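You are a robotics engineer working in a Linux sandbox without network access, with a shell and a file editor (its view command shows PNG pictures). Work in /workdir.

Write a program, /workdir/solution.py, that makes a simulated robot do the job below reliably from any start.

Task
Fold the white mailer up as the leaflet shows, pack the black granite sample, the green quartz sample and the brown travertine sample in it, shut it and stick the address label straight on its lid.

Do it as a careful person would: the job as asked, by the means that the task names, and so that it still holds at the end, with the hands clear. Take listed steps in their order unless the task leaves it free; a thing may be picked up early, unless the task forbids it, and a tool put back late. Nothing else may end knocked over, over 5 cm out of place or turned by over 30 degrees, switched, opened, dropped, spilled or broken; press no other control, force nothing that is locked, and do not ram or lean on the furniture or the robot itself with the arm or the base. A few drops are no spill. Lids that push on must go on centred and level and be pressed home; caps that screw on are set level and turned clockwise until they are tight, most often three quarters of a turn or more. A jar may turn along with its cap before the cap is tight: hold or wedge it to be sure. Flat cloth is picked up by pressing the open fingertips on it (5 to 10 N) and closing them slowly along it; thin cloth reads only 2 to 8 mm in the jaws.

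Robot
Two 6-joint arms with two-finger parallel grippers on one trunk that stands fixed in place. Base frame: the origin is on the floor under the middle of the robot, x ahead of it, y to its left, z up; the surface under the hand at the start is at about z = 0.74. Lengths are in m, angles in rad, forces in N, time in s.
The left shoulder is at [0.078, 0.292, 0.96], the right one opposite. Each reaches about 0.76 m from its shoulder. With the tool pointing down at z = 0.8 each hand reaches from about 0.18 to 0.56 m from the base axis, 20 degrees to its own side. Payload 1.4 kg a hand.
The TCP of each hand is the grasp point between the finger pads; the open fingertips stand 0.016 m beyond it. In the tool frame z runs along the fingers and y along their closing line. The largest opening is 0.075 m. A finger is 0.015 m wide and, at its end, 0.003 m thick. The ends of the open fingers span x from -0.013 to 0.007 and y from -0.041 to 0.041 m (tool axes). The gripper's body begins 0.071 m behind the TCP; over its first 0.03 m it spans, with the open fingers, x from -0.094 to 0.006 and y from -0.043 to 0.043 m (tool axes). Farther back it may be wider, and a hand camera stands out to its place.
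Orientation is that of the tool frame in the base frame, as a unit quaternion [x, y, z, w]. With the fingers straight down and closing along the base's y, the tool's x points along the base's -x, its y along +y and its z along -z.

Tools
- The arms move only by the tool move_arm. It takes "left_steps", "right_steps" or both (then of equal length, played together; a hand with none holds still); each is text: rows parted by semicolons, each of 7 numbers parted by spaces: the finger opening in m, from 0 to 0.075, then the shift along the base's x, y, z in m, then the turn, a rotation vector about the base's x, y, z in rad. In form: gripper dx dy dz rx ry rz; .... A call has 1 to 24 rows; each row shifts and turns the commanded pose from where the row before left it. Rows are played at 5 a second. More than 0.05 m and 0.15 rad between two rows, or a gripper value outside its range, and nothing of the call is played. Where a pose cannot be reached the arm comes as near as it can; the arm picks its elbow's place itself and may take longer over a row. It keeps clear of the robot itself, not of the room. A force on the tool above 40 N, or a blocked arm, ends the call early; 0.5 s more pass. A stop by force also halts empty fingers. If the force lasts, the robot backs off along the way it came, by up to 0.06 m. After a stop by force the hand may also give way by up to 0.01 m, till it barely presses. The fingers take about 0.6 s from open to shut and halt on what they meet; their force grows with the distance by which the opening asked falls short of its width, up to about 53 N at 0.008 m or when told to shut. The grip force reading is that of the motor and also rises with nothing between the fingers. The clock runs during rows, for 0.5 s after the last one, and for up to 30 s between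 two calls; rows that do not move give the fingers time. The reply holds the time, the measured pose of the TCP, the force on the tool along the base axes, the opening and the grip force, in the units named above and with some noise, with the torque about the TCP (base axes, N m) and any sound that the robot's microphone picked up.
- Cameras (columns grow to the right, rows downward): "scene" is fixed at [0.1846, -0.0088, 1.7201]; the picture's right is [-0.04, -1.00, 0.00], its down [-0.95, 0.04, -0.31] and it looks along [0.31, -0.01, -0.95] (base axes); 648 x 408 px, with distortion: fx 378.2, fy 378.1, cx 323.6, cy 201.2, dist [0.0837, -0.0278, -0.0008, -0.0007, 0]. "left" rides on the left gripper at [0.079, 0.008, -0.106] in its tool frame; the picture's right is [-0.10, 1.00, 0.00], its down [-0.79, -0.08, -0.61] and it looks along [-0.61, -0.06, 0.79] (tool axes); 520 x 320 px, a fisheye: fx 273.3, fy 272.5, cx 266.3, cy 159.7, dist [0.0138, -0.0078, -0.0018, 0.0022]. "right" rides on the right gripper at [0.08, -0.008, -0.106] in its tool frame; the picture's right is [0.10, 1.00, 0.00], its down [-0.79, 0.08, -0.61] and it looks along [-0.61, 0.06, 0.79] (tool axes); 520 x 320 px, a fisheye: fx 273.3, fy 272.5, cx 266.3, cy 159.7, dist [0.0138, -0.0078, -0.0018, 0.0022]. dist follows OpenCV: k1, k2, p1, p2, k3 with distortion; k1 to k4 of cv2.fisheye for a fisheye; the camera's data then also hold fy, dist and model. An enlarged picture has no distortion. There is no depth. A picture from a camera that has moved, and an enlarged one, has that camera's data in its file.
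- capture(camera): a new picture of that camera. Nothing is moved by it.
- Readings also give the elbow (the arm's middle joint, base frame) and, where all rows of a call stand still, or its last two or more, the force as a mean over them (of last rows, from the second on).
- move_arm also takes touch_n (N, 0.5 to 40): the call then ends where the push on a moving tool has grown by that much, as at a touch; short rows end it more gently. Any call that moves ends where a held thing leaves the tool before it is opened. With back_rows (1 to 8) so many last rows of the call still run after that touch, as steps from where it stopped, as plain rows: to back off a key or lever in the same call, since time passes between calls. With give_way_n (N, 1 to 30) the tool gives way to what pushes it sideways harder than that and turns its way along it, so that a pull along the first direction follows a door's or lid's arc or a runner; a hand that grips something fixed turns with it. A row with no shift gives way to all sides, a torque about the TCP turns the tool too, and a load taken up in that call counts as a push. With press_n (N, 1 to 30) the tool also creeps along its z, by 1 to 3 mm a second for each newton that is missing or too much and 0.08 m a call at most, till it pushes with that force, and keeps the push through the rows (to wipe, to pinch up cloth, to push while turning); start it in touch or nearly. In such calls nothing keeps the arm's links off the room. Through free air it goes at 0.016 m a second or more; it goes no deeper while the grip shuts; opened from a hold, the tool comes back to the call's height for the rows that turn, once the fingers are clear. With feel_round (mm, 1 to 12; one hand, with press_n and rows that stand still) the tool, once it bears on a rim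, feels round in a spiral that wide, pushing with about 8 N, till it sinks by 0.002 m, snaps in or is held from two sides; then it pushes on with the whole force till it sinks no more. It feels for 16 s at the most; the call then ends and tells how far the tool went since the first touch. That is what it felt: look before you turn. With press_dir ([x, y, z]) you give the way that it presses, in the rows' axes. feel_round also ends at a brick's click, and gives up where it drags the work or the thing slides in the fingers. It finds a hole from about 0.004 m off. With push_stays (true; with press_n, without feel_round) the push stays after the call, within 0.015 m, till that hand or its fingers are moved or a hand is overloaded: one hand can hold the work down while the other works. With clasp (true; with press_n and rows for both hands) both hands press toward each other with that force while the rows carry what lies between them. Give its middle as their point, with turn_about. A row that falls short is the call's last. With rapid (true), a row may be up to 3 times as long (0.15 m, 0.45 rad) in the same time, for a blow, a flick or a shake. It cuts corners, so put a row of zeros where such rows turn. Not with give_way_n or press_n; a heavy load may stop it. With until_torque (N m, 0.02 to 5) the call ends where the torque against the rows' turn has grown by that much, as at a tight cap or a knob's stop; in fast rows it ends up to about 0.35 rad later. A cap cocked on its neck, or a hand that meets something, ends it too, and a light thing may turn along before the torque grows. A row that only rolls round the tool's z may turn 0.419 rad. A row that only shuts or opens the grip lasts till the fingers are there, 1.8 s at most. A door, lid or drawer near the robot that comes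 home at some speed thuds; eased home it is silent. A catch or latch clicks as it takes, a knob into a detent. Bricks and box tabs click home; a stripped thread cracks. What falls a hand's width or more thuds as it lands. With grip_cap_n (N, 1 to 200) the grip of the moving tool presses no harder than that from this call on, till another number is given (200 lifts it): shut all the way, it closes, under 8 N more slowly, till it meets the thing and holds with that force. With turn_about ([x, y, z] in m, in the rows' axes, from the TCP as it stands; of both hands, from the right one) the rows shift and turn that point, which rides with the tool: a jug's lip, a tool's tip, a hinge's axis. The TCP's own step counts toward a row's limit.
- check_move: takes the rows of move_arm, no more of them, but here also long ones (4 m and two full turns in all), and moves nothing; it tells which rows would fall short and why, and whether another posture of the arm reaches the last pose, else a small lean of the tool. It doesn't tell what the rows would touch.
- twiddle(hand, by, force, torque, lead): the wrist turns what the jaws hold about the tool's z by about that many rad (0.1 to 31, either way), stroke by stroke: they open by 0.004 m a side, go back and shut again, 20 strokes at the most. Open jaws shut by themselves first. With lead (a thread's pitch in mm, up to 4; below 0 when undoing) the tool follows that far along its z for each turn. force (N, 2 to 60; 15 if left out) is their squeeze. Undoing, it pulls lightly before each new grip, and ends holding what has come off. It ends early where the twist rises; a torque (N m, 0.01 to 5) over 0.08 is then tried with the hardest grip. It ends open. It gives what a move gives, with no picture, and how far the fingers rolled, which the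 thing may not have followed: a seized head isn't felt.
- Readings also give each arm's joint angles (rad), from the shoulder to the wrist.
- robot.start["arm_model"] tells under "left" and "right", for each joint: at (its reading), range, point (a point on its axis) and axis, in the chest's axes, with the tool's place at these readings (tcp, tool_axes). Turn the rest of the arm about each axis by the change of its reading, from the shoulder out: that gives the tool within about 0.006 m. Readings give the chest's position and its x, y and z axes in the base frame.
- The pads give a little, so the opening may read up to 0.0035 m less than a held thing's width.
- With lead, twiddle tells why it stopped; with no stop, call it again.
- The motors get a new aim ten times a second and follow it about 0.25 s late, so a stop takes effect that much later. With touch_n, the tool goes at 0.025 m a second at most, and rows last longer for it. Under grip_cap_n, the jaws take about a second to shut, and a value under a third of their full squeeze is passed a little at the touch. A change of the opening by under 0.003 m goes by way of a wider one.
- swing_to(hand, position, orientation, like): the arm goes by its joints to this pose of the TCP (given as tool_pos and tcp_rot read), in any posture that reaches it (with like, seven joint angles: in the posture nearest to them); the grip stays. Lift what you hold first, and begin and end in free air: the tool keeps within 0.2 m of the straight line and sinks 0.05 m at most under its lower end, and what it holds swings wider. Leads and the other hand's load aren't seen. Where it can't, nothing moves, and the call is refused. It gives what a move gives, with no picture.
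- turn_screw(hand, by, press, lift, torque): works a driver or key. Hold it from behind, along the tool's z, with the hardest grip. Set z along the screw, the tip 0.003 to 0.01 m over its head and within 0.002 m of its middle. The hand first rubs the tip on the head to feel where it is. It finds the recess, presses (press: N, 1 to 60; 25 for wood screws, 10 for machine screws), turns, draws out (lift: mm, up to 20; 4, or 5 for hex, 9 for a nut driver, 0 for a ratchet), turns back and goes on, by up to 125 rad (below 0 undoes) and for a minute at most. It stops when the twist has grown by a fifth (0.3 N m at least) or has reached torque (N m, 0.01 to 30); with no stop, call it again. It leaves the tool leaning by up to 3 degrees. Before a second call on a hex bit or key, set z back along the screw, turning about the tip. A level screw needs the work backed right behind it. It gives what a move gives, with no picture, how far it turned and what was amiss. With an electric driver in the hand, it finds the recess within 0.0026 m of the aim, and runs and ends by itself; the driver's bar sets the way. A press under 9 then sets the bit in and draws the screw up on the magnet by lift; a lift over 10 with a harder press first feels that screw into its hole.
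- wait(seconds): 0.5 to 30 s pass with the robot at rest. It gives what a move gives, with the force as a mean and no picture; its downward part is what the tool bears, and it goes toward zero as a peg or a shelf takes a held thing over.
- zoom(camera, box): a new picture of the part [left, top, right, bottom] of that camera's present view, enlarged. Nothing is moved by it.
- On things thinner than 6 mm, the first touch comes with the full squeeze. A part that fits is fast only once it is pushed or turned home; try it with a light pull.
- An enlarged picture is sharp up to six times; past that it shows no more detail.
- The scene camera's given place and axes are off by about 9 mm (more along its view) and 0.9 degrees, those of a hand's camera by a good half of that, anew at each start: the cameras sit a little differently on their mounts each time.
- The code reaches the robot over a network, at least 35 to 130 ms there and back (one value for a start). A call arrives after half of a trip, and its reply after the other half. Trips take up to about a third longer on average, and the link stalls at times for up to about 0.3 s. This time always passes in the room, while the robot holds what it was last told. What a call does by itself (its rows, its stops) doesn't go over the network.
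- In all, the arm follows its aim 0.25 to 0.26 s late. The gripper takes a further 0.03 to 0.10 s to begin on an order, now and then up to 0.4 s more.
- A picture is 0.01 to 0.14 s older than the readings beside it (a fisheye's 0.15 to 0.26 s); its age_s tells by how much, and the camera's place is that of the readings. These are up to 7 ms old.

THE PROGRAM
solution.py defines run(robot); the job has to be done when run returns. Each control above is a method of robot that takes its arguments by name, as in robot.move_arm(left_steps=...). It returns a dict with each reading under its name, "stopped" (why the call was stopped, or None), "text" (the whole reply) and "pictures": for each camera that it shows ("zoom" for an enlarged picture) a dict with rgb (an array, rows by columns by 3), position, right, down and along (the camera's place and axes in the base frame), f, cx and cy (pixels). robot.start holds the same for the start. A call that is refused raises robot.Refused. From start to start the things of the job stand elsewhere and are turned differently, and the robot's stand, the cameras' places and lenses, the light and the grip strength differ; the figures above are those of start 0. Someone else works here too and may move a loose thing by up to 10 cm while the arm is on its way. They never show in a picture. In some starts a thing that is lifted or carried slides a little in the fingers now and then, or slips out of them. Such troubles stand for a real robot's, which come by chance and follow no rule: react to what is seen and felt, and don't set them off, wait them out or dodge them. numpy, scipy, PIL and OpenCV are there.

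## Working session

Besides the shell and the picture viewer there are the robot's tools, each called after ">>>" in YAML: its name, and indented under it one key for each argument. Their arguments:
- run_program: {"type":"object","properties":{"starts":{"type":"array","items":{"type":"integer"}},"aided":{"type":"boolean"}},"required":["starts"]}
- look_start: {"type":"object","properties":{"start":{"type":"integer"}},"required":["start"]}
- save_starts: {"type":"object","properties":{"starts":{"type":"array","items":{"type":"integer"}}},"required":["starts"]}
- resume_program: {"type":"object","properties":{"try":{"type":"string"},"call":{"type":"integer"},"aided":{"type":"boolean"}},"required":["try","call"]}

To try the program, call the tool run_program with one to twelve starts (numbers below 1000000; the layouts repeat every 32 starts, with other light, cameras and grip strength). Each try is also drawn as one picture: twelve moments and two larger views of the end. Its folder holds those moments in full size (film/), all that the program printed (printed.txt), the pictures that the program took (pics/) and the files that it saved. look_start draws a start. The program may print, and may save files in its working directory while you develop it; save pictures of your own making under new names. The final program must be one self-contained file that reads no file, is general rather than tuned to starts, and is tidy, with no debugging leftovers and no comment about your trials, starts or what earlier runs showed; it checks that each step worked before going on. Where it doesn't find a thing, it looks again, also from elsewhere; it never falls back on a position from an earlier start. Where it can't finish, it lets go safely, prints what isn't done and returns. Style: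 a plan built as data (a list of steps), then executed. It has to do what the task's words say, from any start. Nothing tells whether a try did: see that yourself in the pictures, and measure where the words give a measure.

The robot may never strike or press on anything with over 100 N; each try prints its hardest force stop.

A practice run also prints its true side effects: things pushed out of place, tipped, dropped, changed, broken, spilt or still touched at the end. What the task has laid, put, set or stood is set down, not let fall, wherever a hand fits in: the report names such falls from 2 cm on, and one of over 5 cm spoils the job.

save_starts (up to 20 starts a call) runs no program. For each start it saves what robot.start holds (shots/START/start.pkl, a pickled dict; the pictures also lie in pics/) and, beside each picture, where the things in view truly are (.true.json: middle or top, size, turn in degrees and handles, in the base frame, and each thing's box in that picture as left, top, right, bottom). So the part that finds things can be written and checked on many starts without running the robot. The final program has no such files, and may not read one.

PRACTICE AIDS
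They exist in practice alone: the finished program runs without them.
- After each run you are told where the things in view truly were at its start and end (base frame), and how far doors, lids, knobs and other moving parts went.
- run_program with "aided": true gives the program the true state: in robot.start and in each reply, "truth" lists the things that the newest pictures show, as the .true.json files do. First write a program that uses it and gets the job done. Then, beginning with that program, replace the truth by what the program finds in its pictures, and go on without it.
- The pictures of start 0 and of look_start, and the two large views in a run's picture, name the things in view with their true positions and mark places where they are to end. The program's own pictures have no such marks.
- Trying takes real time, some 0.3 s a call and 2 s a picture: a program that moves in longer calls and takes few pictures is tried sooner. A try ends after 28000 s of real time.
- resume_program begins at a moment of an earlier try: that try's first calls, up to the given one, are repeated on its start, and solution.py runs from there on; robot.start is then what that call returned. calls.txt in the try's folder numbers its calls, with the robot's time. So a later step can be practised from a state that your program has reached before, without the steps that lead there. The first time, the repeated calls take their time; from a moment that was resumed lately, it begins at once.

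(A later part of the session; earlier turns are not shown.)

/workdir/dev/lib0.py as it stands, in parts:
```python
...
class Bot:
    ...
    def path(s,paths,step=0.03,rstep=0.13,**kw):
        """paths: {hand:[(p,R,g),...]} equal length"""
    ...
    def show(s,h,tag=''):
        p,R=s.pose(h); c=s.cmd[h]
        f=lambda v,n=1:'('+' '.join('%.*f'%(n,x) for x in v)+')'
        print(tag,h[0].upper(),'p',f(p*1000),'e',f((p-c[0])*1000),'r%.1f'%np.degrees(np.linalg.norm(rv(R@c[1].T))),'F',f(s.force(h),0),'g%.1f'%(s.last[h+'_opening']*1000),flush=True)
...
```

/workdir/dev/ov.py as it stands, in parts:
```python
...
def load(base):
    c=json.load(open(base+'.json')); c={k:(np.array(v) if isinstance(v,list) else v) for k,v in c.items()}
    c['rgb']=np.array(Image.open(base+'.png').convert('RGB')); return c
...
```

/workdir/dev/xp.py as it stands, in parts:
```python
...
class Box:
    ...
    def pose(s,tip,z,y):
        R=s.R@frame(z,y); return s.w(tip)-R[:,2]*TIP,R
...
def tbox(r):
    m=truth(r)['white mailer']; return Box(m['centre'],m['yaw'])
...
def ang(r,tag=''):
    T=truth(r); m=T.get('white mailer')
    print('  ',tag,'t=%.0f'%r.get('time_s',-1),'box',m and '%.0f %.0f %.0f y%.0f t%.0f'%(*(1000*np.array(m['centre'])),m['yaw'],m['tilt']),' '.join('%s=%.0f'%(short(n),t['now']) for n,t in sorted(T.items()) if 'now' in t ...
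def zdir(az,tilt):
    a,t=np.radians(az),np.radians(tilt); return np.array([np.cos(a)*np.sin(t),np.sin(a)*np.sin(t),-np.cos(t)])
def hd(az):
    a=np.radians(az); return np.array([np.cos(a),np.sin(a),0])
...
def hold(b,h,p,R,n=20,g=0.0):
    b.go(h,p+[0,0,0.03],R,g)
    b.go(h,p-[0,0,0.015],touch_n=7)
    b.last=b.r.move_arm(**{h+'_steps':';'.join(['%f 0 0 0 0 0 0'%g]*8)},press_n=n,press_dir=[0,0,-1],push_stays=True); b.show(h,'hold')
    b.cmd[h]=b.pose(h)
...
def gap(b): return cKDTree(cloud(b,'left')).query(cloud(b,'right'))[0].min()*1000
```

```bash
cd /workdir; ls; ls runs; wc -l dev/*.py
```

```text
dev
mont.py
pics
runs
shots
solution.py
start0
002_start0
003_start0
004_start1
005_start1
006_start0
007_start0
008_start0
009_start0
010_start11
011_start11
012_start11
013_start11
014_start11
   30 dev/e1.py
   43 dev/geo.py
   25 dev/kin.py
   65 dev/lib0.py
   23 dev/ov.py
   31 dev/xp.py
  217 total
```

```bash
cd /workdir; cat dev/lib0.py dev/xp.py dev/geo.py dev/kin.py; cat solution.py
```

```text
import numpy as np, json, pickle, os, time, cv2
from scipy.spatial.transform import Rotation as Rot
np.set_printoptions(precision=4,suppress=True,linewidth=200)
def unit(v):
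    v=np.array(v,float); return v/np.linalg.norm(v)
def frame(z,y):
    z=unit(z); y=np.array(y,float); y=unit(y-z*(y@z)); return np.column_stack([np.cross(y,z),y,z])
def rv(R): return Rot.from_matrix(R).as_rotvec()
def rm(v): return Rot.from_rotvec(v).as_matrix()
DOWN=frame([0,0,-1],[0,1,0])
class Bot:
    def __init__(s,robot):
        s.r=robot; s.last=robot.start; s.cmd={}; s.g={}
        for h in ('left','right'):
            s.cmd[h]=s.pose(h); s.g[h]=min(0.075,max(0,s.last[h+'_opening']))
    def pose(s,h): return np.array(s.last[h+'_tool_pos']),Rot.from_quat(s.last[h+'_tcp_rot']).as_matrix()
    def force(s,h): return np.array(s.last[h+'_wrist_force'])
    def path(s,paths,step=0.03,rstep=0.13,**kw):
        """paths: {hand:[(p,R,g),...]} equal length"""
        rows={h:[] for h in paths}; n=len(next(iter(paths.values())))
        cur={h:(s.cmd[h][0],s.cmd[h][1],s.g[h]) for h in paths}
        for i in range(n):
            k=1
            seg={}
            for h in paths:
                p,R,g=paths[h][i]
                p=cur[h][0] if p is None else np.array(p,float); R=cur[h][1] if R is None else R; g=cur[h][2] if g is None else g
                d=p-cur[h][0]; w=rv(R@cur[h][1].T); seg[h]=(d,w,g); cur[h]=(p,R,g)
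                k=max(k,int(np.ceil(np.linalg.norm(d)/step-1e-6)),int(np.ceil(np.linalg.norm(w)/rstep-1e-6)))
            for h in paths:
                d,w,g=seg[h]; rows[h]+=['%.5f %.6f %.6f %.6f %.6f %.6f %.6f'%(g,*(d/k),*(w/k))]*k
        N=len(next(iter(rows.values())))
        for a in range(0,N,24):
            s.last=s.r.move_arm(**{h+'_steps':';'.join(rows[h][a:a+24]) for h in paths},**kw)
            if s.last['stopped']:
                print('STOP',s.last['stopped'][:70])
                for h in paths: s.cmd[h]=s.pose(h); s.g[h]=cur[h][2]
                return s.last
            if 'out of reach' in s.last['text']:
                s.extra(); raise RuntimeError('reach')
        for h in paths: s.cmd[h]=cur[h][:2]; s.g[h]=cur[h][2]
        return s.last
    def go(s,h,p=None,R=None,g=None,**kw): return s.path({h:[(p,R,g)]},**kw)
    def rel(s,h,d,g=None,**kw): return s.go(h,s.cmd[h][0]+np.array(d),None,g,**kw)
    def show(s,h,tag=''):
        p,R=s.pose(h); c=s.cmd[h]
        f=lambda v,n=1:'('+' '.join('%.*f'%(n,x) for x in v)+')'
        print(tag,h[0].upper(),'p',f(p*1000),'e',f((p-c[0])*1000),'r%.1f'%np.degrees(np.linalg.norm(rv(R@c[1].T))),'F',f(s.force(h),0),'g%.1f'%(s.last[h+'_opening']*1000),flush=True)
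    def extra(s):
        for l in s.last['text'].split('\n'):
            if not any(l.startswith(a) for a in ('time_s','left_','right_','chest','left joints','right joints','truth')): print('   |',l[:400])
def project(c,P):
    P=np.atleast_2d(P)-c['position']; X=np.stack([P@c['right'],P@c['down'],P@c['along']],-1)
    x=X[:,0]/X[:,2]; y=X[:,1]/X[:,2]; m=c.get('model')
    if m=='radial':
        k1,k2,p1,p2,k3=c['dist']; r2=x*x+y*y; a=1+k1*r2+k2*r2**2+k3*r2**3
        x,y=x*a+2*p1*x*y+p2*(r2+2*x*x),y*a+p1*(r2+2*y*y)+2*p2*x*y
    elif m=='fisheye':
        r=np.hypot(X[:,0],X[:,1])+1e-12; t=np.arctan2(r,X[:,2]); k=c['dist']; td=t*(1+k[0]*t**2+k[1]*t**4+k[2]*t**6+k[3]*t**8)
        x,y=X[:,0]/r*td,X[:,1]/r*td
    return np.stack([c['cx']+c['f']*x,c['cy']+c.get('fy',c['f'])*y],-1)
def zoom_at(robot,cam,P,half):
    u=project(cam,P)[0]; d=np.linalg.norm(np.array(P)-cam['position']); w=cam['f']*half/d; h=w*0.63
    b=[int(max(0,u[0]-w)),int(max(0,u[1]-h)),int(min(648,u[0]+w)),int(min(408,u[1]+h))]
    return robot.zoom(camera='scene',box=b)
from geo import *
TIP=0.016
class Box:
    def __init__(s,c,yaw):
        a=np.radians(yaw); s.R=np.array([[np.cos(a),-np.sin(a),0],[np.sin(a),np.cos(a),0],[0,0,1]]); s.o=np.array([c[0],c[1],0.74])
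    def w(s,p): return s.o+s.R@(np.array(p,float)/1000)
    def l(s,P): return (np.array(P)-s.o)@s.R*1000
    def pose(s,tip,z,y):
        R=s.R@frame(z,y); return s.w(tip)-R[:,2]*TIP,R
def truth(r): return {t['name'].replace('white mailer ',''):t for t in r.get('truth',[])}
def tbox(r):
    m=truth(r)['white mailer']; return Box(m['centre'],m['yaw'])
def short(n): return ''.join(w[0] for w in n.split()).upper()
def ang(r,tag=''):
    T=truth(r); m=T.get('white mailer')
    print('  ',tag,'t=%.0f'%r.get('time_s',-1),'box',m and '%.0f %.0f %.0f y%.0f t%.0f'%(*(1000*np.array(m['centre'])),m['yaw'],m['tilt']),' '.join('%s=%.0f'%(short(n),t['now']) for n,t in sorted(T.items()) if 'now' in t and abs(t['now'])>0.5),flush=True)
def zdir(az,tilt):
    a,t=np.radians(az),np.radians(tilt); return np.array([np.cos(a)*np.sin(t),np.sin(a)*np.sin(t),-np.cos(t)])
def hd(az):
    a=np.radians(az); return np.array([np.cos(a),np.sin(a),0])
def park(b): b.path({'left':[([0.25,0.42,1.0],DOWN,None)],'right':[([0.25,-0.42,1.0],DOWN,None)]})
def hold(b,h,p,R,n=20,g=0.0):
    b.go(h,p+[0,0,0.03],R,g)
    b.go(h,p-[0,0,0.015],touch_n=7)
    b.last=b.r.move_arm(**{h+'_steps':';'.join(['%f 0 0 0 0 0 0'%g]*8)},press_n=n,press_dir=[0,0,-1],push_stays=True); b.show(h,'hold')
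    b.cmd[h]=b.pose(h)
def cloud(b,h):
    if not hasattr(b,'K'): b.K={k:Kin(pickle.load(open('/workdir/shots/0/start.pkl','rb')),k) for k in ('left','right')}
    q=np.array(b.last[h+'_joint angles'])[[0,1,3,4,5,6]]
    _,_,H,A=all_pts(b.K[h],h,*b.pose(h),b.last[h+'_opening'],q); return np.vstack([H,A])
def gap(b): return cKDTree(cloud(b,'left')).query(cloud(b,'right'))[0].min()*1000
from kin import *
PROF=np.array([[0,-6,2.5],[10,-17,5],[20,-27,7],[35,-42,13],[50,-62,21],[58,-88,25],[70,-94,28]],float)
def finger_pts(step=5):
    out=[]
    for d in np.arange(0,70.1,step):
        xb=np.interp(d,PROF[:,0],PROF[:,1]); t=np.interp(d,PROF[:,0],PROF[:,2])
        for x in np.linspace(xb,6,max(2,int((6-xb)/step/1.5)+1)):
            out+= [[x,0,16-d],[x,t,16-d]]
    return np.array(out)
def boxpts(x,y,z,step=12):
    a=[np.linspace(*r,max(2,int(abs(r[1]-r[0])/step)+1)) for r in (x,y,z)]
    P=np.stack(np.meshgrid(*a),-1).reshape(-1,3)
    m=np.zeros(len(P),bool)
    for i,r in enumerate((x,y,z)): m|=np.isclose(P[:,i],r[0])|np.isclose(P[:,i],r[1])
    return P[m]
def cyl(c,ax,r,l0,l1,step=15):
    ax=unit(ax); u=unit(np.cross(ax,[0.3,0.5,0.81])); v=np.cross(ax,u); n=max(6,int(2*np.pi*r/step)); t=np.arange(n)*2*np.pi/n
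    return np.concatenate([np.array(c)+l*ax+r*(np.cos(t)[:,None]*u+np.sin(t)[:,None]*v) for l in np.linspace(l0,l1,max(2,int(abs(l1-l0)/step)+1))])
FP=finger_pts()
BODY=np.vstack([boxpts((-94,6),(-45,45),(-80,-54)),cyl([-44,0,0],[0,0,1],31,-200,-80),boxpts((-94,-70),(-16,16),(-110,-80))])
def hand_pts(g,h='right',parts=False):
    f1=FP+[0,g*500,0]; f2=f1*[1,-1,1]
    s=-1 if h=='right' else 1
    cam=np.vstack([boxpts((-14,80),(s*8-5,s*8+5),(-124,-114)),boxpts((72,100),(s*8-13,s*8+13),(-128,-102))])
    if parts: return dict(f1=f1/1000,f2=f2/1000,body=BODY/1000,cam=cam/1000)
    return np.vstack([f1,f2,BODY,cam])/1000
def arm_caps(k,q):
    p,R,P,A=k.fk(q)
    j5=P[4]-A[4]*((P[4]-P[3])@A[4])
    return [(P[1],P[2],0.04),(P[2],P[3],0.04),(P[3]-A[3]*0.02,P[3]+A[3]*0.02,0.033),(P[3],j5,0.035),(j5,P[4]+(P[4]-j5)*0.7,0.033)]
from scipy.spatial import cKDTree
def all_pts(k,h,p,R,g,q=None):
    q,e=k.ik(p,R,[0.3,0.5,1.2,0.5,1.57,0] if q is None else q,it=80)
    H=p+hand_pts(g,h)@R.T
    A=np.vstack([cyl(a,b-a,r,0,np.linalg.norm(b-a),0.02) for a,b,r in arm_caps(k,q)[1:]])
    return q,e,H,A
def check(k,h,p,R,g=0,other=None):
    q,e,H,A=all_pts(k,h,p,R,g); P=np.vstack([H,A])
    m=np.min(np.minimum(q-k.lim[:,0],k.lim[:,1]-q))
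    ch=np.linalg.norm(np.maximum(0,P[:,[0,2]]-[0.155,0.86]),axis=1).min()
    s='ik%.0f lim%.2f chest%.0f low%.0f'%(e*1000,m,ch*1000,(P[len(FP)*2:,2].min()-0.74)*1000)
    if other is not None: s+=' other%.0f'%(cKDTree(other).query(P)[0].min()*1000)
    return s+' q'+str(np.round(q,2)),P
from lib0 import *
class Kin:
    def __init__(s,start,h):
        m=start['arm_model'][h]; k=[0,1,3,4,5,6]; s.k=k
        s.at=np.array(m['at'])[k]; s.lim=np.array(m['range'])[k]
        s.pt=np.array(m['point'])[k]+start['chest position']; s.ax=np.array([unit(a) for a in np.array(m['axis'])[k]])
        s.tcp=np.array(m['tcp'])+start['chest position']
        A=np.array(m['tool_axes']).T; u,_,vt=np.linalg.svd(A); s.R0=u@vt
        s.K=[np.array([[0,-a[2],a[1]],[a[2],0,-a[0]],[-a[1],a[0],0]]) for a in s.ax]; s.K2=[k@k for k in s.K]
    def fk(s,q):
        R=np.eye(3); t=np.zeros(3); P=np.zeros((6,3)); A=np.zeros((6,3))
        for i in range(6):
            P[i]=R@s.pt[i]+t; A[i]=R@s.ax[i]; d=q[i]-s.at[i]
            Q=np.eye(3)+np.sin(d)*s.K[i]+(1-np.cos(d))*s.K2[i]
            R=R@Q; t=P[i]-R@s.pt[i]
        return R@s.tcp+t,R@s.R0,P,A
    def ik(s,p,R,q=None,it=40):
        q=np.array(s.at if q is None else q,float)
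        for _ in range(it):
            p1,R1,P,A=s.fk(q); e=np.r_[p-p1,0.2*rv(R@R1.T)]
            if np.abs(e).max()<2e-5: break
            J=np.vstack([np.cross(A,p1-P).T,0.2*A.T])
            dq=J.T@np.linalg.solve(J@J.T+1e-4*np.eye(6),e); dq*=min(1,0.5/np.abs(dq).max())
            q=np.clip(q+dq,s.lim[:,0],s.lim[:,1])
        return q,np.linalg.norm(e)
import sys; sys.path.insert(0,'/workdir/dev')
from xp import *
def run(robot):
    sys.stdout=open('log.txt','w')
    b=Bot(robot); cam=robot.start['pictures']['scene']; B=tbox(robot.start); ang(robot.start)
    b.path({'left':[([0.3,0.25,0.95],DOWN,None)],'right':[([0.3,-0.25,0.95],DOWN,None)]})
    z=zdir(10,35); y=hd(100)
    hold(b,'left',*B.pose([50,0,3],z,y),18)
    g=0.035
    Rl=rm(np.radians([0,12,0]))@frame(zdir(90,10),[-1,0,0])
    def P(u,z):
        R=B.R@Rl; return B.w([u,0,z])-R[:,2]*TIP+R[:,1]*g/2,R
    b.go('right',*P(250,40),g)
    b.go('right',*P(250,-15),touch_n=6); b.show('right')
    h=(b.pose('right')[0]-P(250,0)[0])[2]*1000; print('table at %.1f'%h)
    for t in ([235,1],[224,1],[224,8],[223,16],[222,24],[220,32],[217,42],[213,52],[208,62],[202,72],[195,82],[185,92],[170,105]):
        b.go('right',*P(t[0],h+t[1]),step=0.003); b.show('right',str(t)+' %.0f'%gap(b)); ang(b.last)
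    robot.capture(camera='scene')
    b.go('right',*P(250,70)); ang(b.last); ang(robot.wait(seconds=10))
```

View /workdir/start0/pics/000_scene.png

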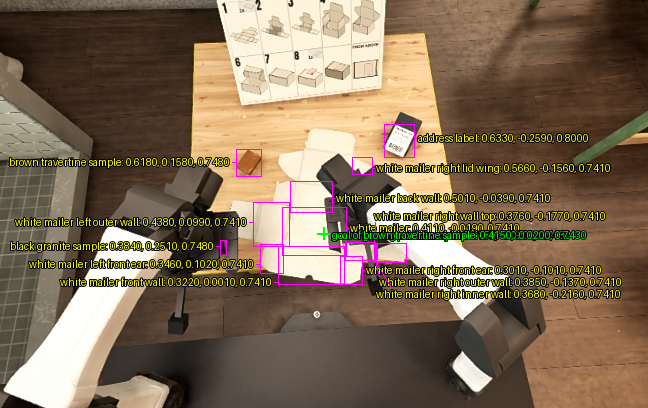

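```bash
cd /workdir; ls runs/009_start0; cat runs/009_start0/log.txt | head -50; cat dev/e1.py; python - <<'E'
import json
for s in range(16):
    t=json.load(open(f'shots/{s}/pics/000_scene.true.json'))
    T=t if isinstance(t,list) else t.get('things',t)
    m=[x for x in T if x['name']=='white mailer'][0]
    print(s,m['centre'],m['yaw'],[x['now'] for x in T if 'now' in x])
E
```

```text
calls.txt
film
film.png
log.txt
pics
printed.txt
solution.py
    t=0 box 411 -19 741 y-103 t0 
STOP stopped in row 3 (left hand): the force on the tool changed by as much
 L p (461.2 43.0 758.4) e (-0.6 -0.1 6.0) r0.5 F (-1 3 10) g0.0
 R p (254.6 -52.8 814.2) e (0.4 -2.1 -0.3) r0.2 F (-2 -2 2) g0.0
 R p (254.7 -51.7 735.0) e (0.5 -1.0 0.5) r0.5 F (-0 -0 0) g0.0
 R p (263.5 -54.9 734.3) e (-1.4 -1.7 -0.2) r0.3 F (-3 -1 2) g0.0
    t=15 box 412 -19 741 y-102 t0 
 R p (266.7 -59.3 741.7) e (-4.1 -4.8 -2.8) r1.1 F (-1 -1 -2) g0.0
    t=16 box 413 -21 742 y-101 t0 FW=5
top 15 R p (270.3 -62.9 762.0) e (-6.8 -6.9 -4.3) r1.9 F (-2 -1 -2) g0.0
    t=17 box 415 -23 746 y-100 t3 BW=2 FW=9 LBE=2 LLW=2 LOW=2
   rel t=19 box 416 -23 741 y-99 t0 FW=3 LBE=1 LLW=1 LOW=1
   5s t=24 box 416 -23 741 y-99 t0 FW=3 LBE=1 LLW=1
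top 30 R p (273.7 -65.3 777.0) e (-8.1 -8.2 -4.8) r2.2 F (-2 -1 -2) g0.0
    t=26 box 417 -24 749 y-99 t5 BW=4 FW=11 LBE=3 LLW=2 LOW=3
   rel t=28 box 417 -24 741 y-99 t0 LBE=1 LLW=1 LOW=1
   5s t=34 box 417 -24 741 y-99 t0 LBE=1 LLW=1 LOW=1
top 60 R p (287.3 -76.1 800.3) e (-14.4 -14.4 -6.4) r4.4 F (-5 -3 -3) g0.0
    t=37 box 425 -28 756 y-94 t9 BW=7 FW=14 LBE=5 LLW=5 LOW=6
   rel t=40 box 424 -29 741 y-94 t0 LBE=1 LFE=1 LLW=1
   5s t=46 box 424 -29 741 y-94 t0 LBE=1 LFE=1 LLW=1
top 90 R p (331.6 -70.0 818.6) e (0.4 -1.5 0.6) r0.6 F (-3 -2 1) g0.0
    t=50 box 424 -29 741 y-94 t0 LBE=1 LFE=1 LLW=1
   rel t=53 box 424 -29 741 y-94 t0 LBE=1 LFE=1 LLW=1
   5s t=58 box 424 -29 741 y-94 t0 LBE=1 LFE=1 LLW=1
top 120 R p (361.8 -77.6 812.6) e (-0.4 -2.0 -0.1) r0.5 F (-2 -2 0) g0.0
    t=62 box 424 -29 741 y-94 t0 LBE=1 LFE=1
   rel t=65 box 424 -29 741 y-94 t0 LBE=1 LFE=1 LLW=1
   5s t=71 box 424 -29 741 y-94 t0 LBE=1 LFE=1 LLW=1
top 135 R p (375.3 -80.2 804.2) e (-0.3 -1.5 0.1) r0.5 F (-2 -2 0) g0.0
    t=74 box 424 -29 741 y-94 t0 LBE=1 LFE=1
   rel t=77 box 424 -29 741 y-94 t0 LBE=1 LFE=1 LLW=1
   5s t=83 box 424 -29 741 y-94 t0 LBE=1 LFE=1 LLW=1
   20s t=103 box 424 -29 741 y-94 t0 LBE=1 LFE=1 LLW=1
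   20s t=124 box 424 -30 741 y-94 t0 LBE=1 LFE=1 LLW=1
   20s t=144 box 424 -30 741 y-94 t0 LBE=1 LFE=1 LLW=1
def run(robot):
    print(os.getcwd(), os.listdir('.'), os.path.exists('/workdir/dev/lib0.py'))
    b=Bot(robot); cam=robot.start['pictures']['scene']
    b.path({'left':[([0.25,0.42,1.0],DOWN,None)],'right':[([0.25,-0.42,1.0],DOWN,None)]})
    for i in range(3):
        b.rel('right',[0,0,0]); b.show('right')
    # hand level, pointing to +y, seen from above in three rolls
    P=np.array([0.42,0.0,1.10])
    z=unit([0.6,0.8,0])
    for k,y in enumerate(([-0.8,0.6,0],[0,0,1])):
        R=frame(z,y)
        if k==0: b.go('right',P+[0,-0.1,0],R)
        b.go('right',P,R,0.075); b.show('right','lvl'); b.extra(); print(b.last['right_joint angles'])
        zoom_at(robot,cam,P-z*0.07,0.22); zoom_at(robot,cam,P-z*0.02,0.09)
        b.go('right',None,None,0.0); b.show('right','shut')
        zoom_at(robot,cam,P-z*0.07,0.22); zoom_at(robot,cam,P-z*0.02,0.09)
    b.go('right',[0.40,-0.1,0.95],DOWN,0.075); b.show('right')
    b.go('right',[0.40,-0.05,0.82],DOWN,0.075); b.show('right')
    robot.capture(camera='right'); robot.zoom(camera='right',box=[130,80,390,240])
    b.go('right',None,None,0.0); b.show('right'); robot.wait(seconds=0.5)
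    robot.capture(camera='right'); robot.zoom(camera='right',box=[200,90,330,180])
    for t in (3,6):
        b.go('right',[0.40,-0.05,0.73],touch_n=t); b.show('right','touch'); b.extra()
        b.rel('right',[0,0,0]); b.show('right','zero')
        b.rel('right',[0,0,0.03]); b.show('right','up')
    b.go('right',[0.40,-0.05,0.77]); b.show('right')
    for i in range(12):
        b.rel('right',[0,0,-0.003]); b.show('right','down')
    robot.capture(camera='right')
    b.rel('right',[0,0,0.1]); b.show('right','up')
0 [0.411, -0.019, 0.741] -103.0 [-0.0, -0.0, 0.0, -0.0, 0.0, 0.0, -0.0, -0.0, -0.0, 0.0]
1 [0.44, -0.08, 0.741] -91.0 [-0.0, -0.0, -0.0, 0.0, 0.0, -0.0, 0.0, 0.0, 0.0, -0.0]
2 [0.311, 0.075, 0.741] -110.0 [-0.0, 0.0, -0.0, 0.0, 0.0, 0.0, -0.0, 0.0, -0.0, -0.0]
3 [0.435, -0.004, 0.741] -99.0 [-0.0, -0.0, -0.0, -0.0, 0.0, 0.0, 0.0, 0.0, -0.0, 0.0]
4 [0.436, 0.118, 0.741] -158.0 [0.0, 0.0, -0.0, 0.0, 0.0, -0.0, 0.0, -0.0, -0.0, -0.0]
5 [0.399, -0.021, 0.741] -115.0 [-0.0, 0.0, -0.0, 0.0, 0.0, -0.0, -0.0, 0.0, -0.0, -0.0]
6 [0.32, 0.008, 0.741] -87.0 [-0.0, -0.0, -0.0, -0.0, -0.0, 0.0, -0.0, 0.0, 0.0, 0.0]
7 [0.386, 0.014, 0.741] -75.0 [0.0, 0.0, -0.0, -0.0, 0.0, 0.0, -0.0, 0.0, -0.0]
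8 [0.353, -0.057, 0.741] -74.0 [0.0, 0.0, -0.0, 0.0, -0.0, 0.0, -0.0, -0.0, -0.0, -0.0]
9 [0.41, 0.033, 0.741] -120.0 [-0.0, -0.0, 0.0, -0.0, 0.0, 0.0, 0.0, -0.0, 0.0, -0.0]
10 [0.348, -0.002, 0.741] -69.0 [0.0, -0.0, -0.0, -0.0, 0.0, -0.0, 0.0, -0.0, 0.0, 0.0]
11 [0.435, -0.012, 0.741] -107.0 [0.0, 0.0, -0.0, 0.0, 0.0, -0.0]
12 [0.388, -0.075, 0.741] -77.0 [-0.0, 0.0, 0.0, -0.0, -0.0, -0.0, -0.0, 0.0, -0.0, 0.0]
13 [0.384, 0.168, 0.741] -117.0 [0.0, 0.0, -0.0, -0.0, -0.0, 0.0, -0.0, -0.0, 0.0, 0.0]
14 [0.465, -0.046, 0.741] -112.0 [0.0, -0.0, -0.0, 0.0, 0.0, -0.0, -0.0, 0.0, -0.0, -0.0]
15 [0.539, -0.141, 0.741] 36.0 [0.0, 0.0, -0.0, -0.0]
```

```bash
cd /workdir; cat runs/009_start0/solution.py; cat runs/012_start11/solution.py; cat runs/012_start11/log.txt; cat > dev/see.py <<'E'
import sys,json
E
python - <<'E'
import json
t=json.load(open('/workdir/shots/1/pics/000_scene.true.json'))
T=t if isinstance(t,list) else t.get('things',t)
for x in T[:30]: print(json.dumps(x)[:420])
E
```

```text
import sys; sys.path.insert(0,'/workdir/dev')
from xp import *
def run(robot):
    sys.stdout=open('log.txt','w')
    b=Bot(robot); cam=robot.start['pictures']['scene']; B=tbox(robot.start); ang(robot.start)
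    b.go('right',[0.3,-0.25,0.95])
    z=zdir(-10,35); y=hd(90)
    b.go('left',*B.pose([-65,35,60],z,y),0.0)
    b.go('left',*B.pose([-65,35,-10],z,y),touch_n=7); b.rel('left',[0,0,-0.008]); b.show('left')
    z=zdir(100,25); y=-hd(100)
    def W(a,r=62,off=6):
        a=np.radians(a); return [65,-54-r*np.cos(a)-off*np.sin(a),1.5+r*np.sin(a)-off*np.cos(a)]
    b.go('right',*B.pose([65,-139,60],z,y),0.0); b.show('right')
    b.go('right',*B.pose([65,-139,-20],z,y)); b.show('right')
    b.go('right',*B.pose([65,-128,-20],z,y)); b.show('right'); ang(b.last)
    b.go('right',*B.pose([65,-122,-10],z,y),step=0.003); b.show('right'); ang(b.last)
    cur=-5
    for top in (15,30,60,90,120,135):
        b.path({'right':[(*B.pose(W(a),z,y),None) for a in np.arange(cur+5,top+1,5)]}); b.show('right','top %d'%top); ang(b.last)
        if top in (90,135): robot.capture(camera='scene')
        cur=max(-5,top-55)
        b.path({'right':[(*B.pose(W(a),z,y),None) for a in np.arange(top-5,cur-1,-5)]}); ang(b.last,'rel')
        ang(robot.wait(seconds=5),'5s')
    for i in range(3): ang(robot.wait(seconds=20),'20s')
    robot.capture(camera='scene')
import sys; sys.path.insert(0,'/workdir/dev')
from xp import *
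def run(robot):
    sys.stdout=open('log.txt','w')
    b=Bot(robot); cam=robot.start['pictures']['scene']; B=tbox(robot.start); ang(robot.start)
    b.path({'left':[([0.3,0.25,0.95],DOWN,None)],'right':[([0.3,-0.25,0.95],DOWN,None)]})
    z=zdir(-20,38); y=hd(70)
    hold(b,'left',*B.pose([10,15,3],z,y),25)
    U=30
    for side,lean,g in ((25,16,0.035),):
        Rl=rm(np.radians([lean,0,0]))@frame(zdir(180,side),[0,-1,0])
        def P(t):
            R=B.R@Rl; return B.w(t)-R[:,2]*TIP-R[:,1]*g/2,R
        b.go('right',*P([U,-140,40]),g)
        b.go('right',*P([U,-140,-15]),touch_n=6); b.show('right')
        h=(b.pose('right')[0]-P([U,-140,0])[0])[2]*1000; print('table at %.1f'%h)
        for t in ([-125,1],[-105,1],[-105,5],[-105,9],[-105,13],[-105,17],[-104,21],[-103,25],[-101,30],[-98,36],[-95,42]):
            b.go('right',*P([U,t[0],h+t[1]]),step=0.003); b.show('right',str(t)); ang(b.last)
        robot.zoom(camera='right',box=[160,80,360,220])
        fw=truth(b.last)['front wall']['now']
        if fw>4: break
        b.go('right',*P([U,-145,40])); B=tbox(b.last)
    else: return
    def W(a,r=58):
        a=np.radians(a); return [U,-54-r*np.cos(a),h+r*np.sin(a)]
    cur=45
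    for top in (60,90,120):
        b.path({'right':[(*P(W(a)),None) for a in np.arange(cur+5,top+1,5)]}); b.show('right','top %d'%top); ang(b.last); cur=top
        robot.capture(camera='right')
    t=0 box 435 -12 741 y-107 t0 
STOP stopped in row 2 (left hand): the force on the tool changed by as much
hold L p (451.0 -18.2 758.3) e (-1.6 -0.2 -5.2) r1.7 F (3 6 26) g0.0
STOP stopped in row 2 (right hand): the force on the tool changed by as muc
 R p (299.2 -8.7 764.4) e (0.0 0.0 0.0) r0.0 F (-1 0 3) g35.1
table at 5.6
[-125, 1] R p (310.5 -13.3 763.8) e (-6.5 1.1 -1.6) r2.3 F (-2 0 3) g35.1
    t=19 box 435 -12 741 y-107 t0 
[-105, 1] R p (314.3 -15.0 761.8) e (-21.8 5.2 -3.6) r6.7 F (-11 -1 14) g35.6
    t=21 box 435 -12 741 y-107 t0 
[-105, 5] R p (314.7 -14.8 762.4) e (-21.4 5.4 -7.0) r6.8 F (-9 2 3) g35.6
    t=22 box 435 -12 741 y-107 t0 
[-105, 9] R p (314.8 -15.5 764.5) e (-21.3 4.7 -8.9) r6.7 F (-6 2 -1) g35.6
    t=23 box 435 -12 741 y-107 t0 FW=1
[-105, 13] R p (315.0 -15.4 768.6) e (-21.1 4.8 -8.8) r6.5 F (-6 2 -3) g35.6
    t=24 box 435 -12 741 y-107 t0 FW=4
STOP stopped in row 2 (left hand): the force on the tool passed its limit a
[-105, 17] R p (311.7 -16.3 769.8) e (0.0 0.0 0.0) r0.0 F (-0 0 0) g35.1
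    t=25 box 436 -14 741 y-106 t0 
[-104, 21] R p (339.6 -20.7 785.2) e (2.5 -0.2 -0.2) r0.9 F (-0 0 -1) g35.1
    t=28 box 436 -14 741 y-106 t0 
[-103, 25] R p (341.1 -21.2 788.7) e (3.1 -0.4 -0.7) r0.9 F (-1 0 -2) g35.1
    t=29 box 436 -14 741 y-106 t0 
[-101, 30] R p (342.5 -21.6 793.6) e (2.6 -0.2 -0.8) r1.1 F (-1 -1 -1) g35.1
    t=30 box 436 -14 741 y-106 t0 
[-98, 36] R p (346.4 -23.1 800.0) e (3.6 -0.8 -0.4) r1.1 F (0 -0 -2) g35.1
    t=31 box 436 -14 741 y-106 t0 
[-95, 42] R p (350.1 -24.4 805.7) e (4.4 -1.3 -0.7) r1.0 F (-0 0 -1) g35.1
    t=32 box 436 -14 741 y-106 t0 
{"name": "white mailer", "centre": [0.44, -0.08, 0.741], "size": [0.166, 0.108, 0.003], "yaw": -91.0, "tilt": 0, "foot_top_z": [0.74, 0.743], "box": [291, 210, 355, 285]}
{"name": "black granite sample", "centre": [0.38, 0.201, 0.748], "size": [0.045, 0.06, 0.016], "yaw": -114.0, "tilt": 0, "foot_top_z": [0.74, 0.756], "box": [209, 196, 236, 219]}
{"name": "white mailer inside", "top": [0.444, -0.08, 0.743], "size": [0.122, 0.081], "yaw": -91.0}
{"name": "green quartz sample", "centre": [0.598, 0.092, 0.748], "size": [0.045, 0.06, 0.016], "yaw": 153.0, "tilt": 0, "foot_top_z": [0.74, 0.756], "box": [291, 144, 320, 173]}
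{"name": "brown travertine sample", "centre": [0.731, 0.086, 0.748], "size": [0.045, 0.06, 0.016], "yaw": -79.0, "tilt": 0, "foot_top_z": [0.74, 0.756], "box": [322, 106, 346, 133]}
{"name": "address label", "centre": [0.581, -0.359, 0.8], "size": [0.056, 0.08, 0.0], "yaw": -109.0, "tilt": 0, "foot_top_z": [0.8, 0.801], "box": [454, 229, 498, 271]}
{"name": "white mailer right front ear", "centre": [0.348, -0.182, 0.741], "handles": [[0.351, -0.2, 0.741]], "moves": "turns", "axis": [-1.0, 0.02, 0.0], "pivot": [0.346, -0.158, 0.741], "now": -0.0, "shut_open": [90.0, 0.0], "box": [334, 285, 358, 317]}
{"name": "white mailer right outer wall", "centre": [0.438, -0.201, 0.741], "moves": "turns", "axis": [-1.0, 0.02, 0.0], "pivot": [0.438, -0.163, 0.741], "now": -0.0, "shut_open": [90.0, 0.0], "box": [352, 280, 358, 287]}
{"name": "white mailer front wall", "centre": [0.349, -0.078, 0.741], "moves": "turns", "axis": [0.02, 1.0, 0.0], "pivot": [0.386, -0.079, 0.741], "now": -0.0, "shut_open": [90.0, 0.0], "box": [273, 248, 351, 313]}
{"name": "white mailer right wall top", "centre": [0.437, -0.242, 0.741], "moves": "turns", "axis": [-1.0, 0.02, 0.0], "pivot": [0.437, -0.238, 0.741], "now": 0.0, "shut_open": [90.0, 0.0]}
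{"name": "white mailer right inner wall", "centre": [0.436, -0.282, 0.741], "handles": [[0.435, -0.311, 0.741]], "moves": "turns", "axis": [-1.0, 0.02, 0.0], "pivot": [0.437, -0.245, 0.741], "now": 0.0, "shut_open": [90.0, 0.0], "box": [400, 268, 434, 320]}
{"name": "white mailer left front ear", "centre": [0.352, 0.026, 0.741], "handles": [[0.356, 0.044, 0.741]], "moves": "turns", "axis": [1.0, -0.02, 0.0], "pivot": [0.349, 0.002, 0.741], "now": -0.0, "shut_open": [90.0, 0.0], "box": [261, 239, 291, 274]}
{"name": "white mailer left inner wall", "centre": [0.444, 0.122, 0.741], "handles": [[0.445, 0.152, 0.741]], "moves": "turns", "axis": [1.0, -0.02, 0.0], "pivot": [0.443, 0.085, 0.741], "now": 0.0, "shut_open": [90.0, 0.0], "box": [238, 181, 287, 229]}
{"name": "white mailer right back ear", "centre": [0.528, -0.186, 0.741], "handles": [[0.524, -0.203, 0.741]], "moves": "turns", "axis": [-1.0, 0.02, 0.0], "pivot": [0.531, -0.161, 0.741], "now": 0.0, "shut_open": [90.0, 0.0]}
{"name": "white mailer left wall top", "centre": [0.443, 0.082, 0.741], "moves": "turns", "axis": [1.0, -0.02, 0.0], "pivot": [0.443, 0.078, 0.741], "now": 0.0, "shut_open": [90.0, 0.0], "box": [263, 195, 288, 230]}
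{"name": "white mailer left outer wall", "centre": [0.442, 0.041, 0.741], "moves": "turns", "axis": [1.0, -0.02, 0.0], "pivot": [0.442, 0.004, 0.741], "now": -0.0, "shut_open": [90.0, 0.0], "box": [264, 194, 315, 247]}
```

```bash
cd /workdir; cat > solution.py <<'E'
import sys; sys.path.insert(0,'/workdir/dev')
from xp import *
def run(robot):
    sys.stdout=open('log.txt','w')
    b=Bot(robot); cam=robot.start['pictures']['scene']; B=tbox(robot.start); ang(robot.start)
    b.go('right',[0.3,-0.25,0.95])
    z=zdir(-10,38); y=hd(80)
    hold(b,'left',*B.pose([25,35,3],z,y),18)
    z=zdir(100,25); y=-hd(100)
    U=65
    def W(a):
        r=np.radians(a)
        e=np.array([U,-54-72*np.cos(r),1.5+72*np.sin(r)])
        if a<=65: return e+20*zdir(90,25)
        return np.array([U,-54-52*np.cos(r)-2*np.sin(r),1.5+52*np.sin(r)-2*np.cos(r)])
    b.go('right',*B.pose([U,-139,60],z,y),0.0); b.show('right')
    b.go('right',*B.pose([U,-139,-20],z,y)); b.show('right')
    b.go('right',*B.pose([U,-124,-20],z,y),step=0.003); b.show('right'); ang(b.last)
    cur=-5
    for top in (15,30,45,60,90,110,130):
        b.path({'right':[(*B.pose(W(a),z,y),None) for a in np.arange(cur+5,top+1,5)]}); b.show('right','top %d %.0f'%(top,gap(b))); b.show('left'); ang(b.last)
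        if top in (90,130): robot.capture(camera='scene')
        cur=max(0,top-55)
        b.path({'right':[(*B.pose(W(a),z,y),None) for a in np.arange(top-5,cur-1,-5)]}); ang(b.last,'rel')
        ang(robot.wait(seconds=5),'5s')
    for i in range(3): ang(robot.wait(seconds=20),'20s')
    robot.capture(camera='scene')
E
```

```text
(no output)
```

>>> run_program:
  starts: [0]
  aided: true

```text
start 0: the program ran to its end; ended at 154 s after 34 calls; force stops 0; side effects: sample box is still touched; sample box front is still touched; picture: runs/015_start0/film.png
truly, at the start (base frame, m): white mailer middle [0.411, -0.019, 0.741], turned -103.0 degrees; black granite sample middle [0.384, 0.251, 0.748], turned 6.0 degrees; white mailer inside top [0.415, -0.02, 0.743], turned -103.0 degrees; green quartz sample middle [0.552, 0.275, 0.748], turned 57.0 degrees; brown travertine sample middle [0.618, 0.158, 0.748], turned -125.0 degrees; address label middle [0.633, -0.259, 0.8], turned -121.0 degrees; white mailer right front ear middle [0.301, -0.101, 0.741], turned to -0.0 degrees (shut 90.0, open 0.0); white mailer right outer wall middle [0.385, -0.137, 0.741], turned to -0.0 degrees (shut 90.0, open 0.0); white mailer right wall top middle [0.376, -0.177, 0.741], turned to 0.0 degrees (shut 90.0, open 0.0); white mailer front wall middle [0.322, 0.001, 0.741], turned to -0.0 degrees (shut 90.0, open 0.0); white mailer right inner wall middle [0.368, -0.216, 0.741], turned to 0.0 degrees (shut 90.0, open 0.0); white mailer right back ear middle [0.477, -0.14, 0.741], turned to 0.0 degrees (shut 90.0, open 0.0); white mailer back wall middle [0.501, -0.039, 0.741], turned to -0.0 degrees (shut 90.0, open 0.0); white mailer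 left front ear middle [0.346, 0.102, 0.741], turned to -0.0 degrees (shut 90.0, open 0.0); white mailer left outer wall middle [0.438, 0.099, 0.741], turned to -0.0 degrees (shut 90.0, open 0.0); white mailer right lid wing middle [0.566, -0.156, 0.741], turned to 0.0 degrees (shut 90.0, open 0.0)
truly, at the end (base frame, m): white mailer middle [0.415, -0.03, 0.741], turned -100.0 degrees; black granite sample middle [0.384, 0.251, 0.748], turned 6.0 degrees; white mailer inside top [0.419, -0.031, 0.743], turned -100.0 degrees; green quartz sample middle [0.552, 0.275, 0.748], turned 57.0 degrees; brown travertine sample middle [0.618, 0.158, 0.748], turned -125.0 degrees; address label middle [0.633, -0.259, 0.8], turned -121.0 degrees; white mailer back wall middle [0.505, -0.047, 0.741], turned to 0.0 degrees (shut 90.0, open 0.0); white mailer front wall middle [0.35, -0.018, 0.777], turned to 71.5 degrees (shut 90.0, open 0.0); white mailer right front ear middle [0.332, -0.121, 0.776], turned to 0.0 degrees (shut 90.0, open 0.0); white mailer right back ear middle [0.485, -0.149, 0.742], turned to 0.0 degrees (shut 90.0, open 0.0); white mailer right outer wall middle [0.393, -0.149, 0.742], turned to 0.2 degrees (shut 90.0, open 0.0); white mailer left back ear middle [0.523, 0.056, 0.742], turned to 0.0 degrees (shut 90.0, open 0.0); white mailer left outer wall middle [0.437, 0.089, 0.742], turned to 0.2 degrees (shut 90.0, open 0.0); white mailer lid middle [0.594, -0.063, 0.742], turned to -0.0 degrees (shut 90.0, open 0.0); white mailer right wall top middle [0.386, -0.189, 0.742], turned to -0.0 degrees (shut 90.0, open 0.0); white mailer left front ear middle [0.37, 0.084, 0.776], turned to 0.0 degrees (shut 90.0, open 0.0)
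truly, parts that move: white mailer right front ear turns from 90 (shut) to 0 (open) degrees: -0 at the start, -0 to -0 on the way, 0 at the end; white mailer right outer wall turns from 90 (shut) to 0 (open) degrees: -0 at the start, -0 to 0.3 on the way, 0.2 at the end; white mailer right wall top turns from 90 (shut) to 0 (open) degrees: 0 at the start, 0 to 0 on the way, -0 at the end; white mailer front wall turns from 90 (shut) to 0 (open) degrees: -0 at the start, -0 to 117.1 on the way, 71.5 at the end; white mailer right inner wall turns from 90 (shut) to 0 (open) degrees: 0 at the start, 0 to 0 on the way, 0 at the end; white mailer right back ear turns from 90 (shut) to 0 (open) degrees: 0 at the start, 0 to 0 on the way, 0 at the end; white mailer back wall turns from 90 (shut) to 0 (open) degrees: -0 at the start, -0 to 3.1 on the way, 0 at the end; white mailer left front ear turns from 90 (shut) to 0 (open) degrees: -0 at the start, -0 to 0.1 on the way, 0 at the end
```

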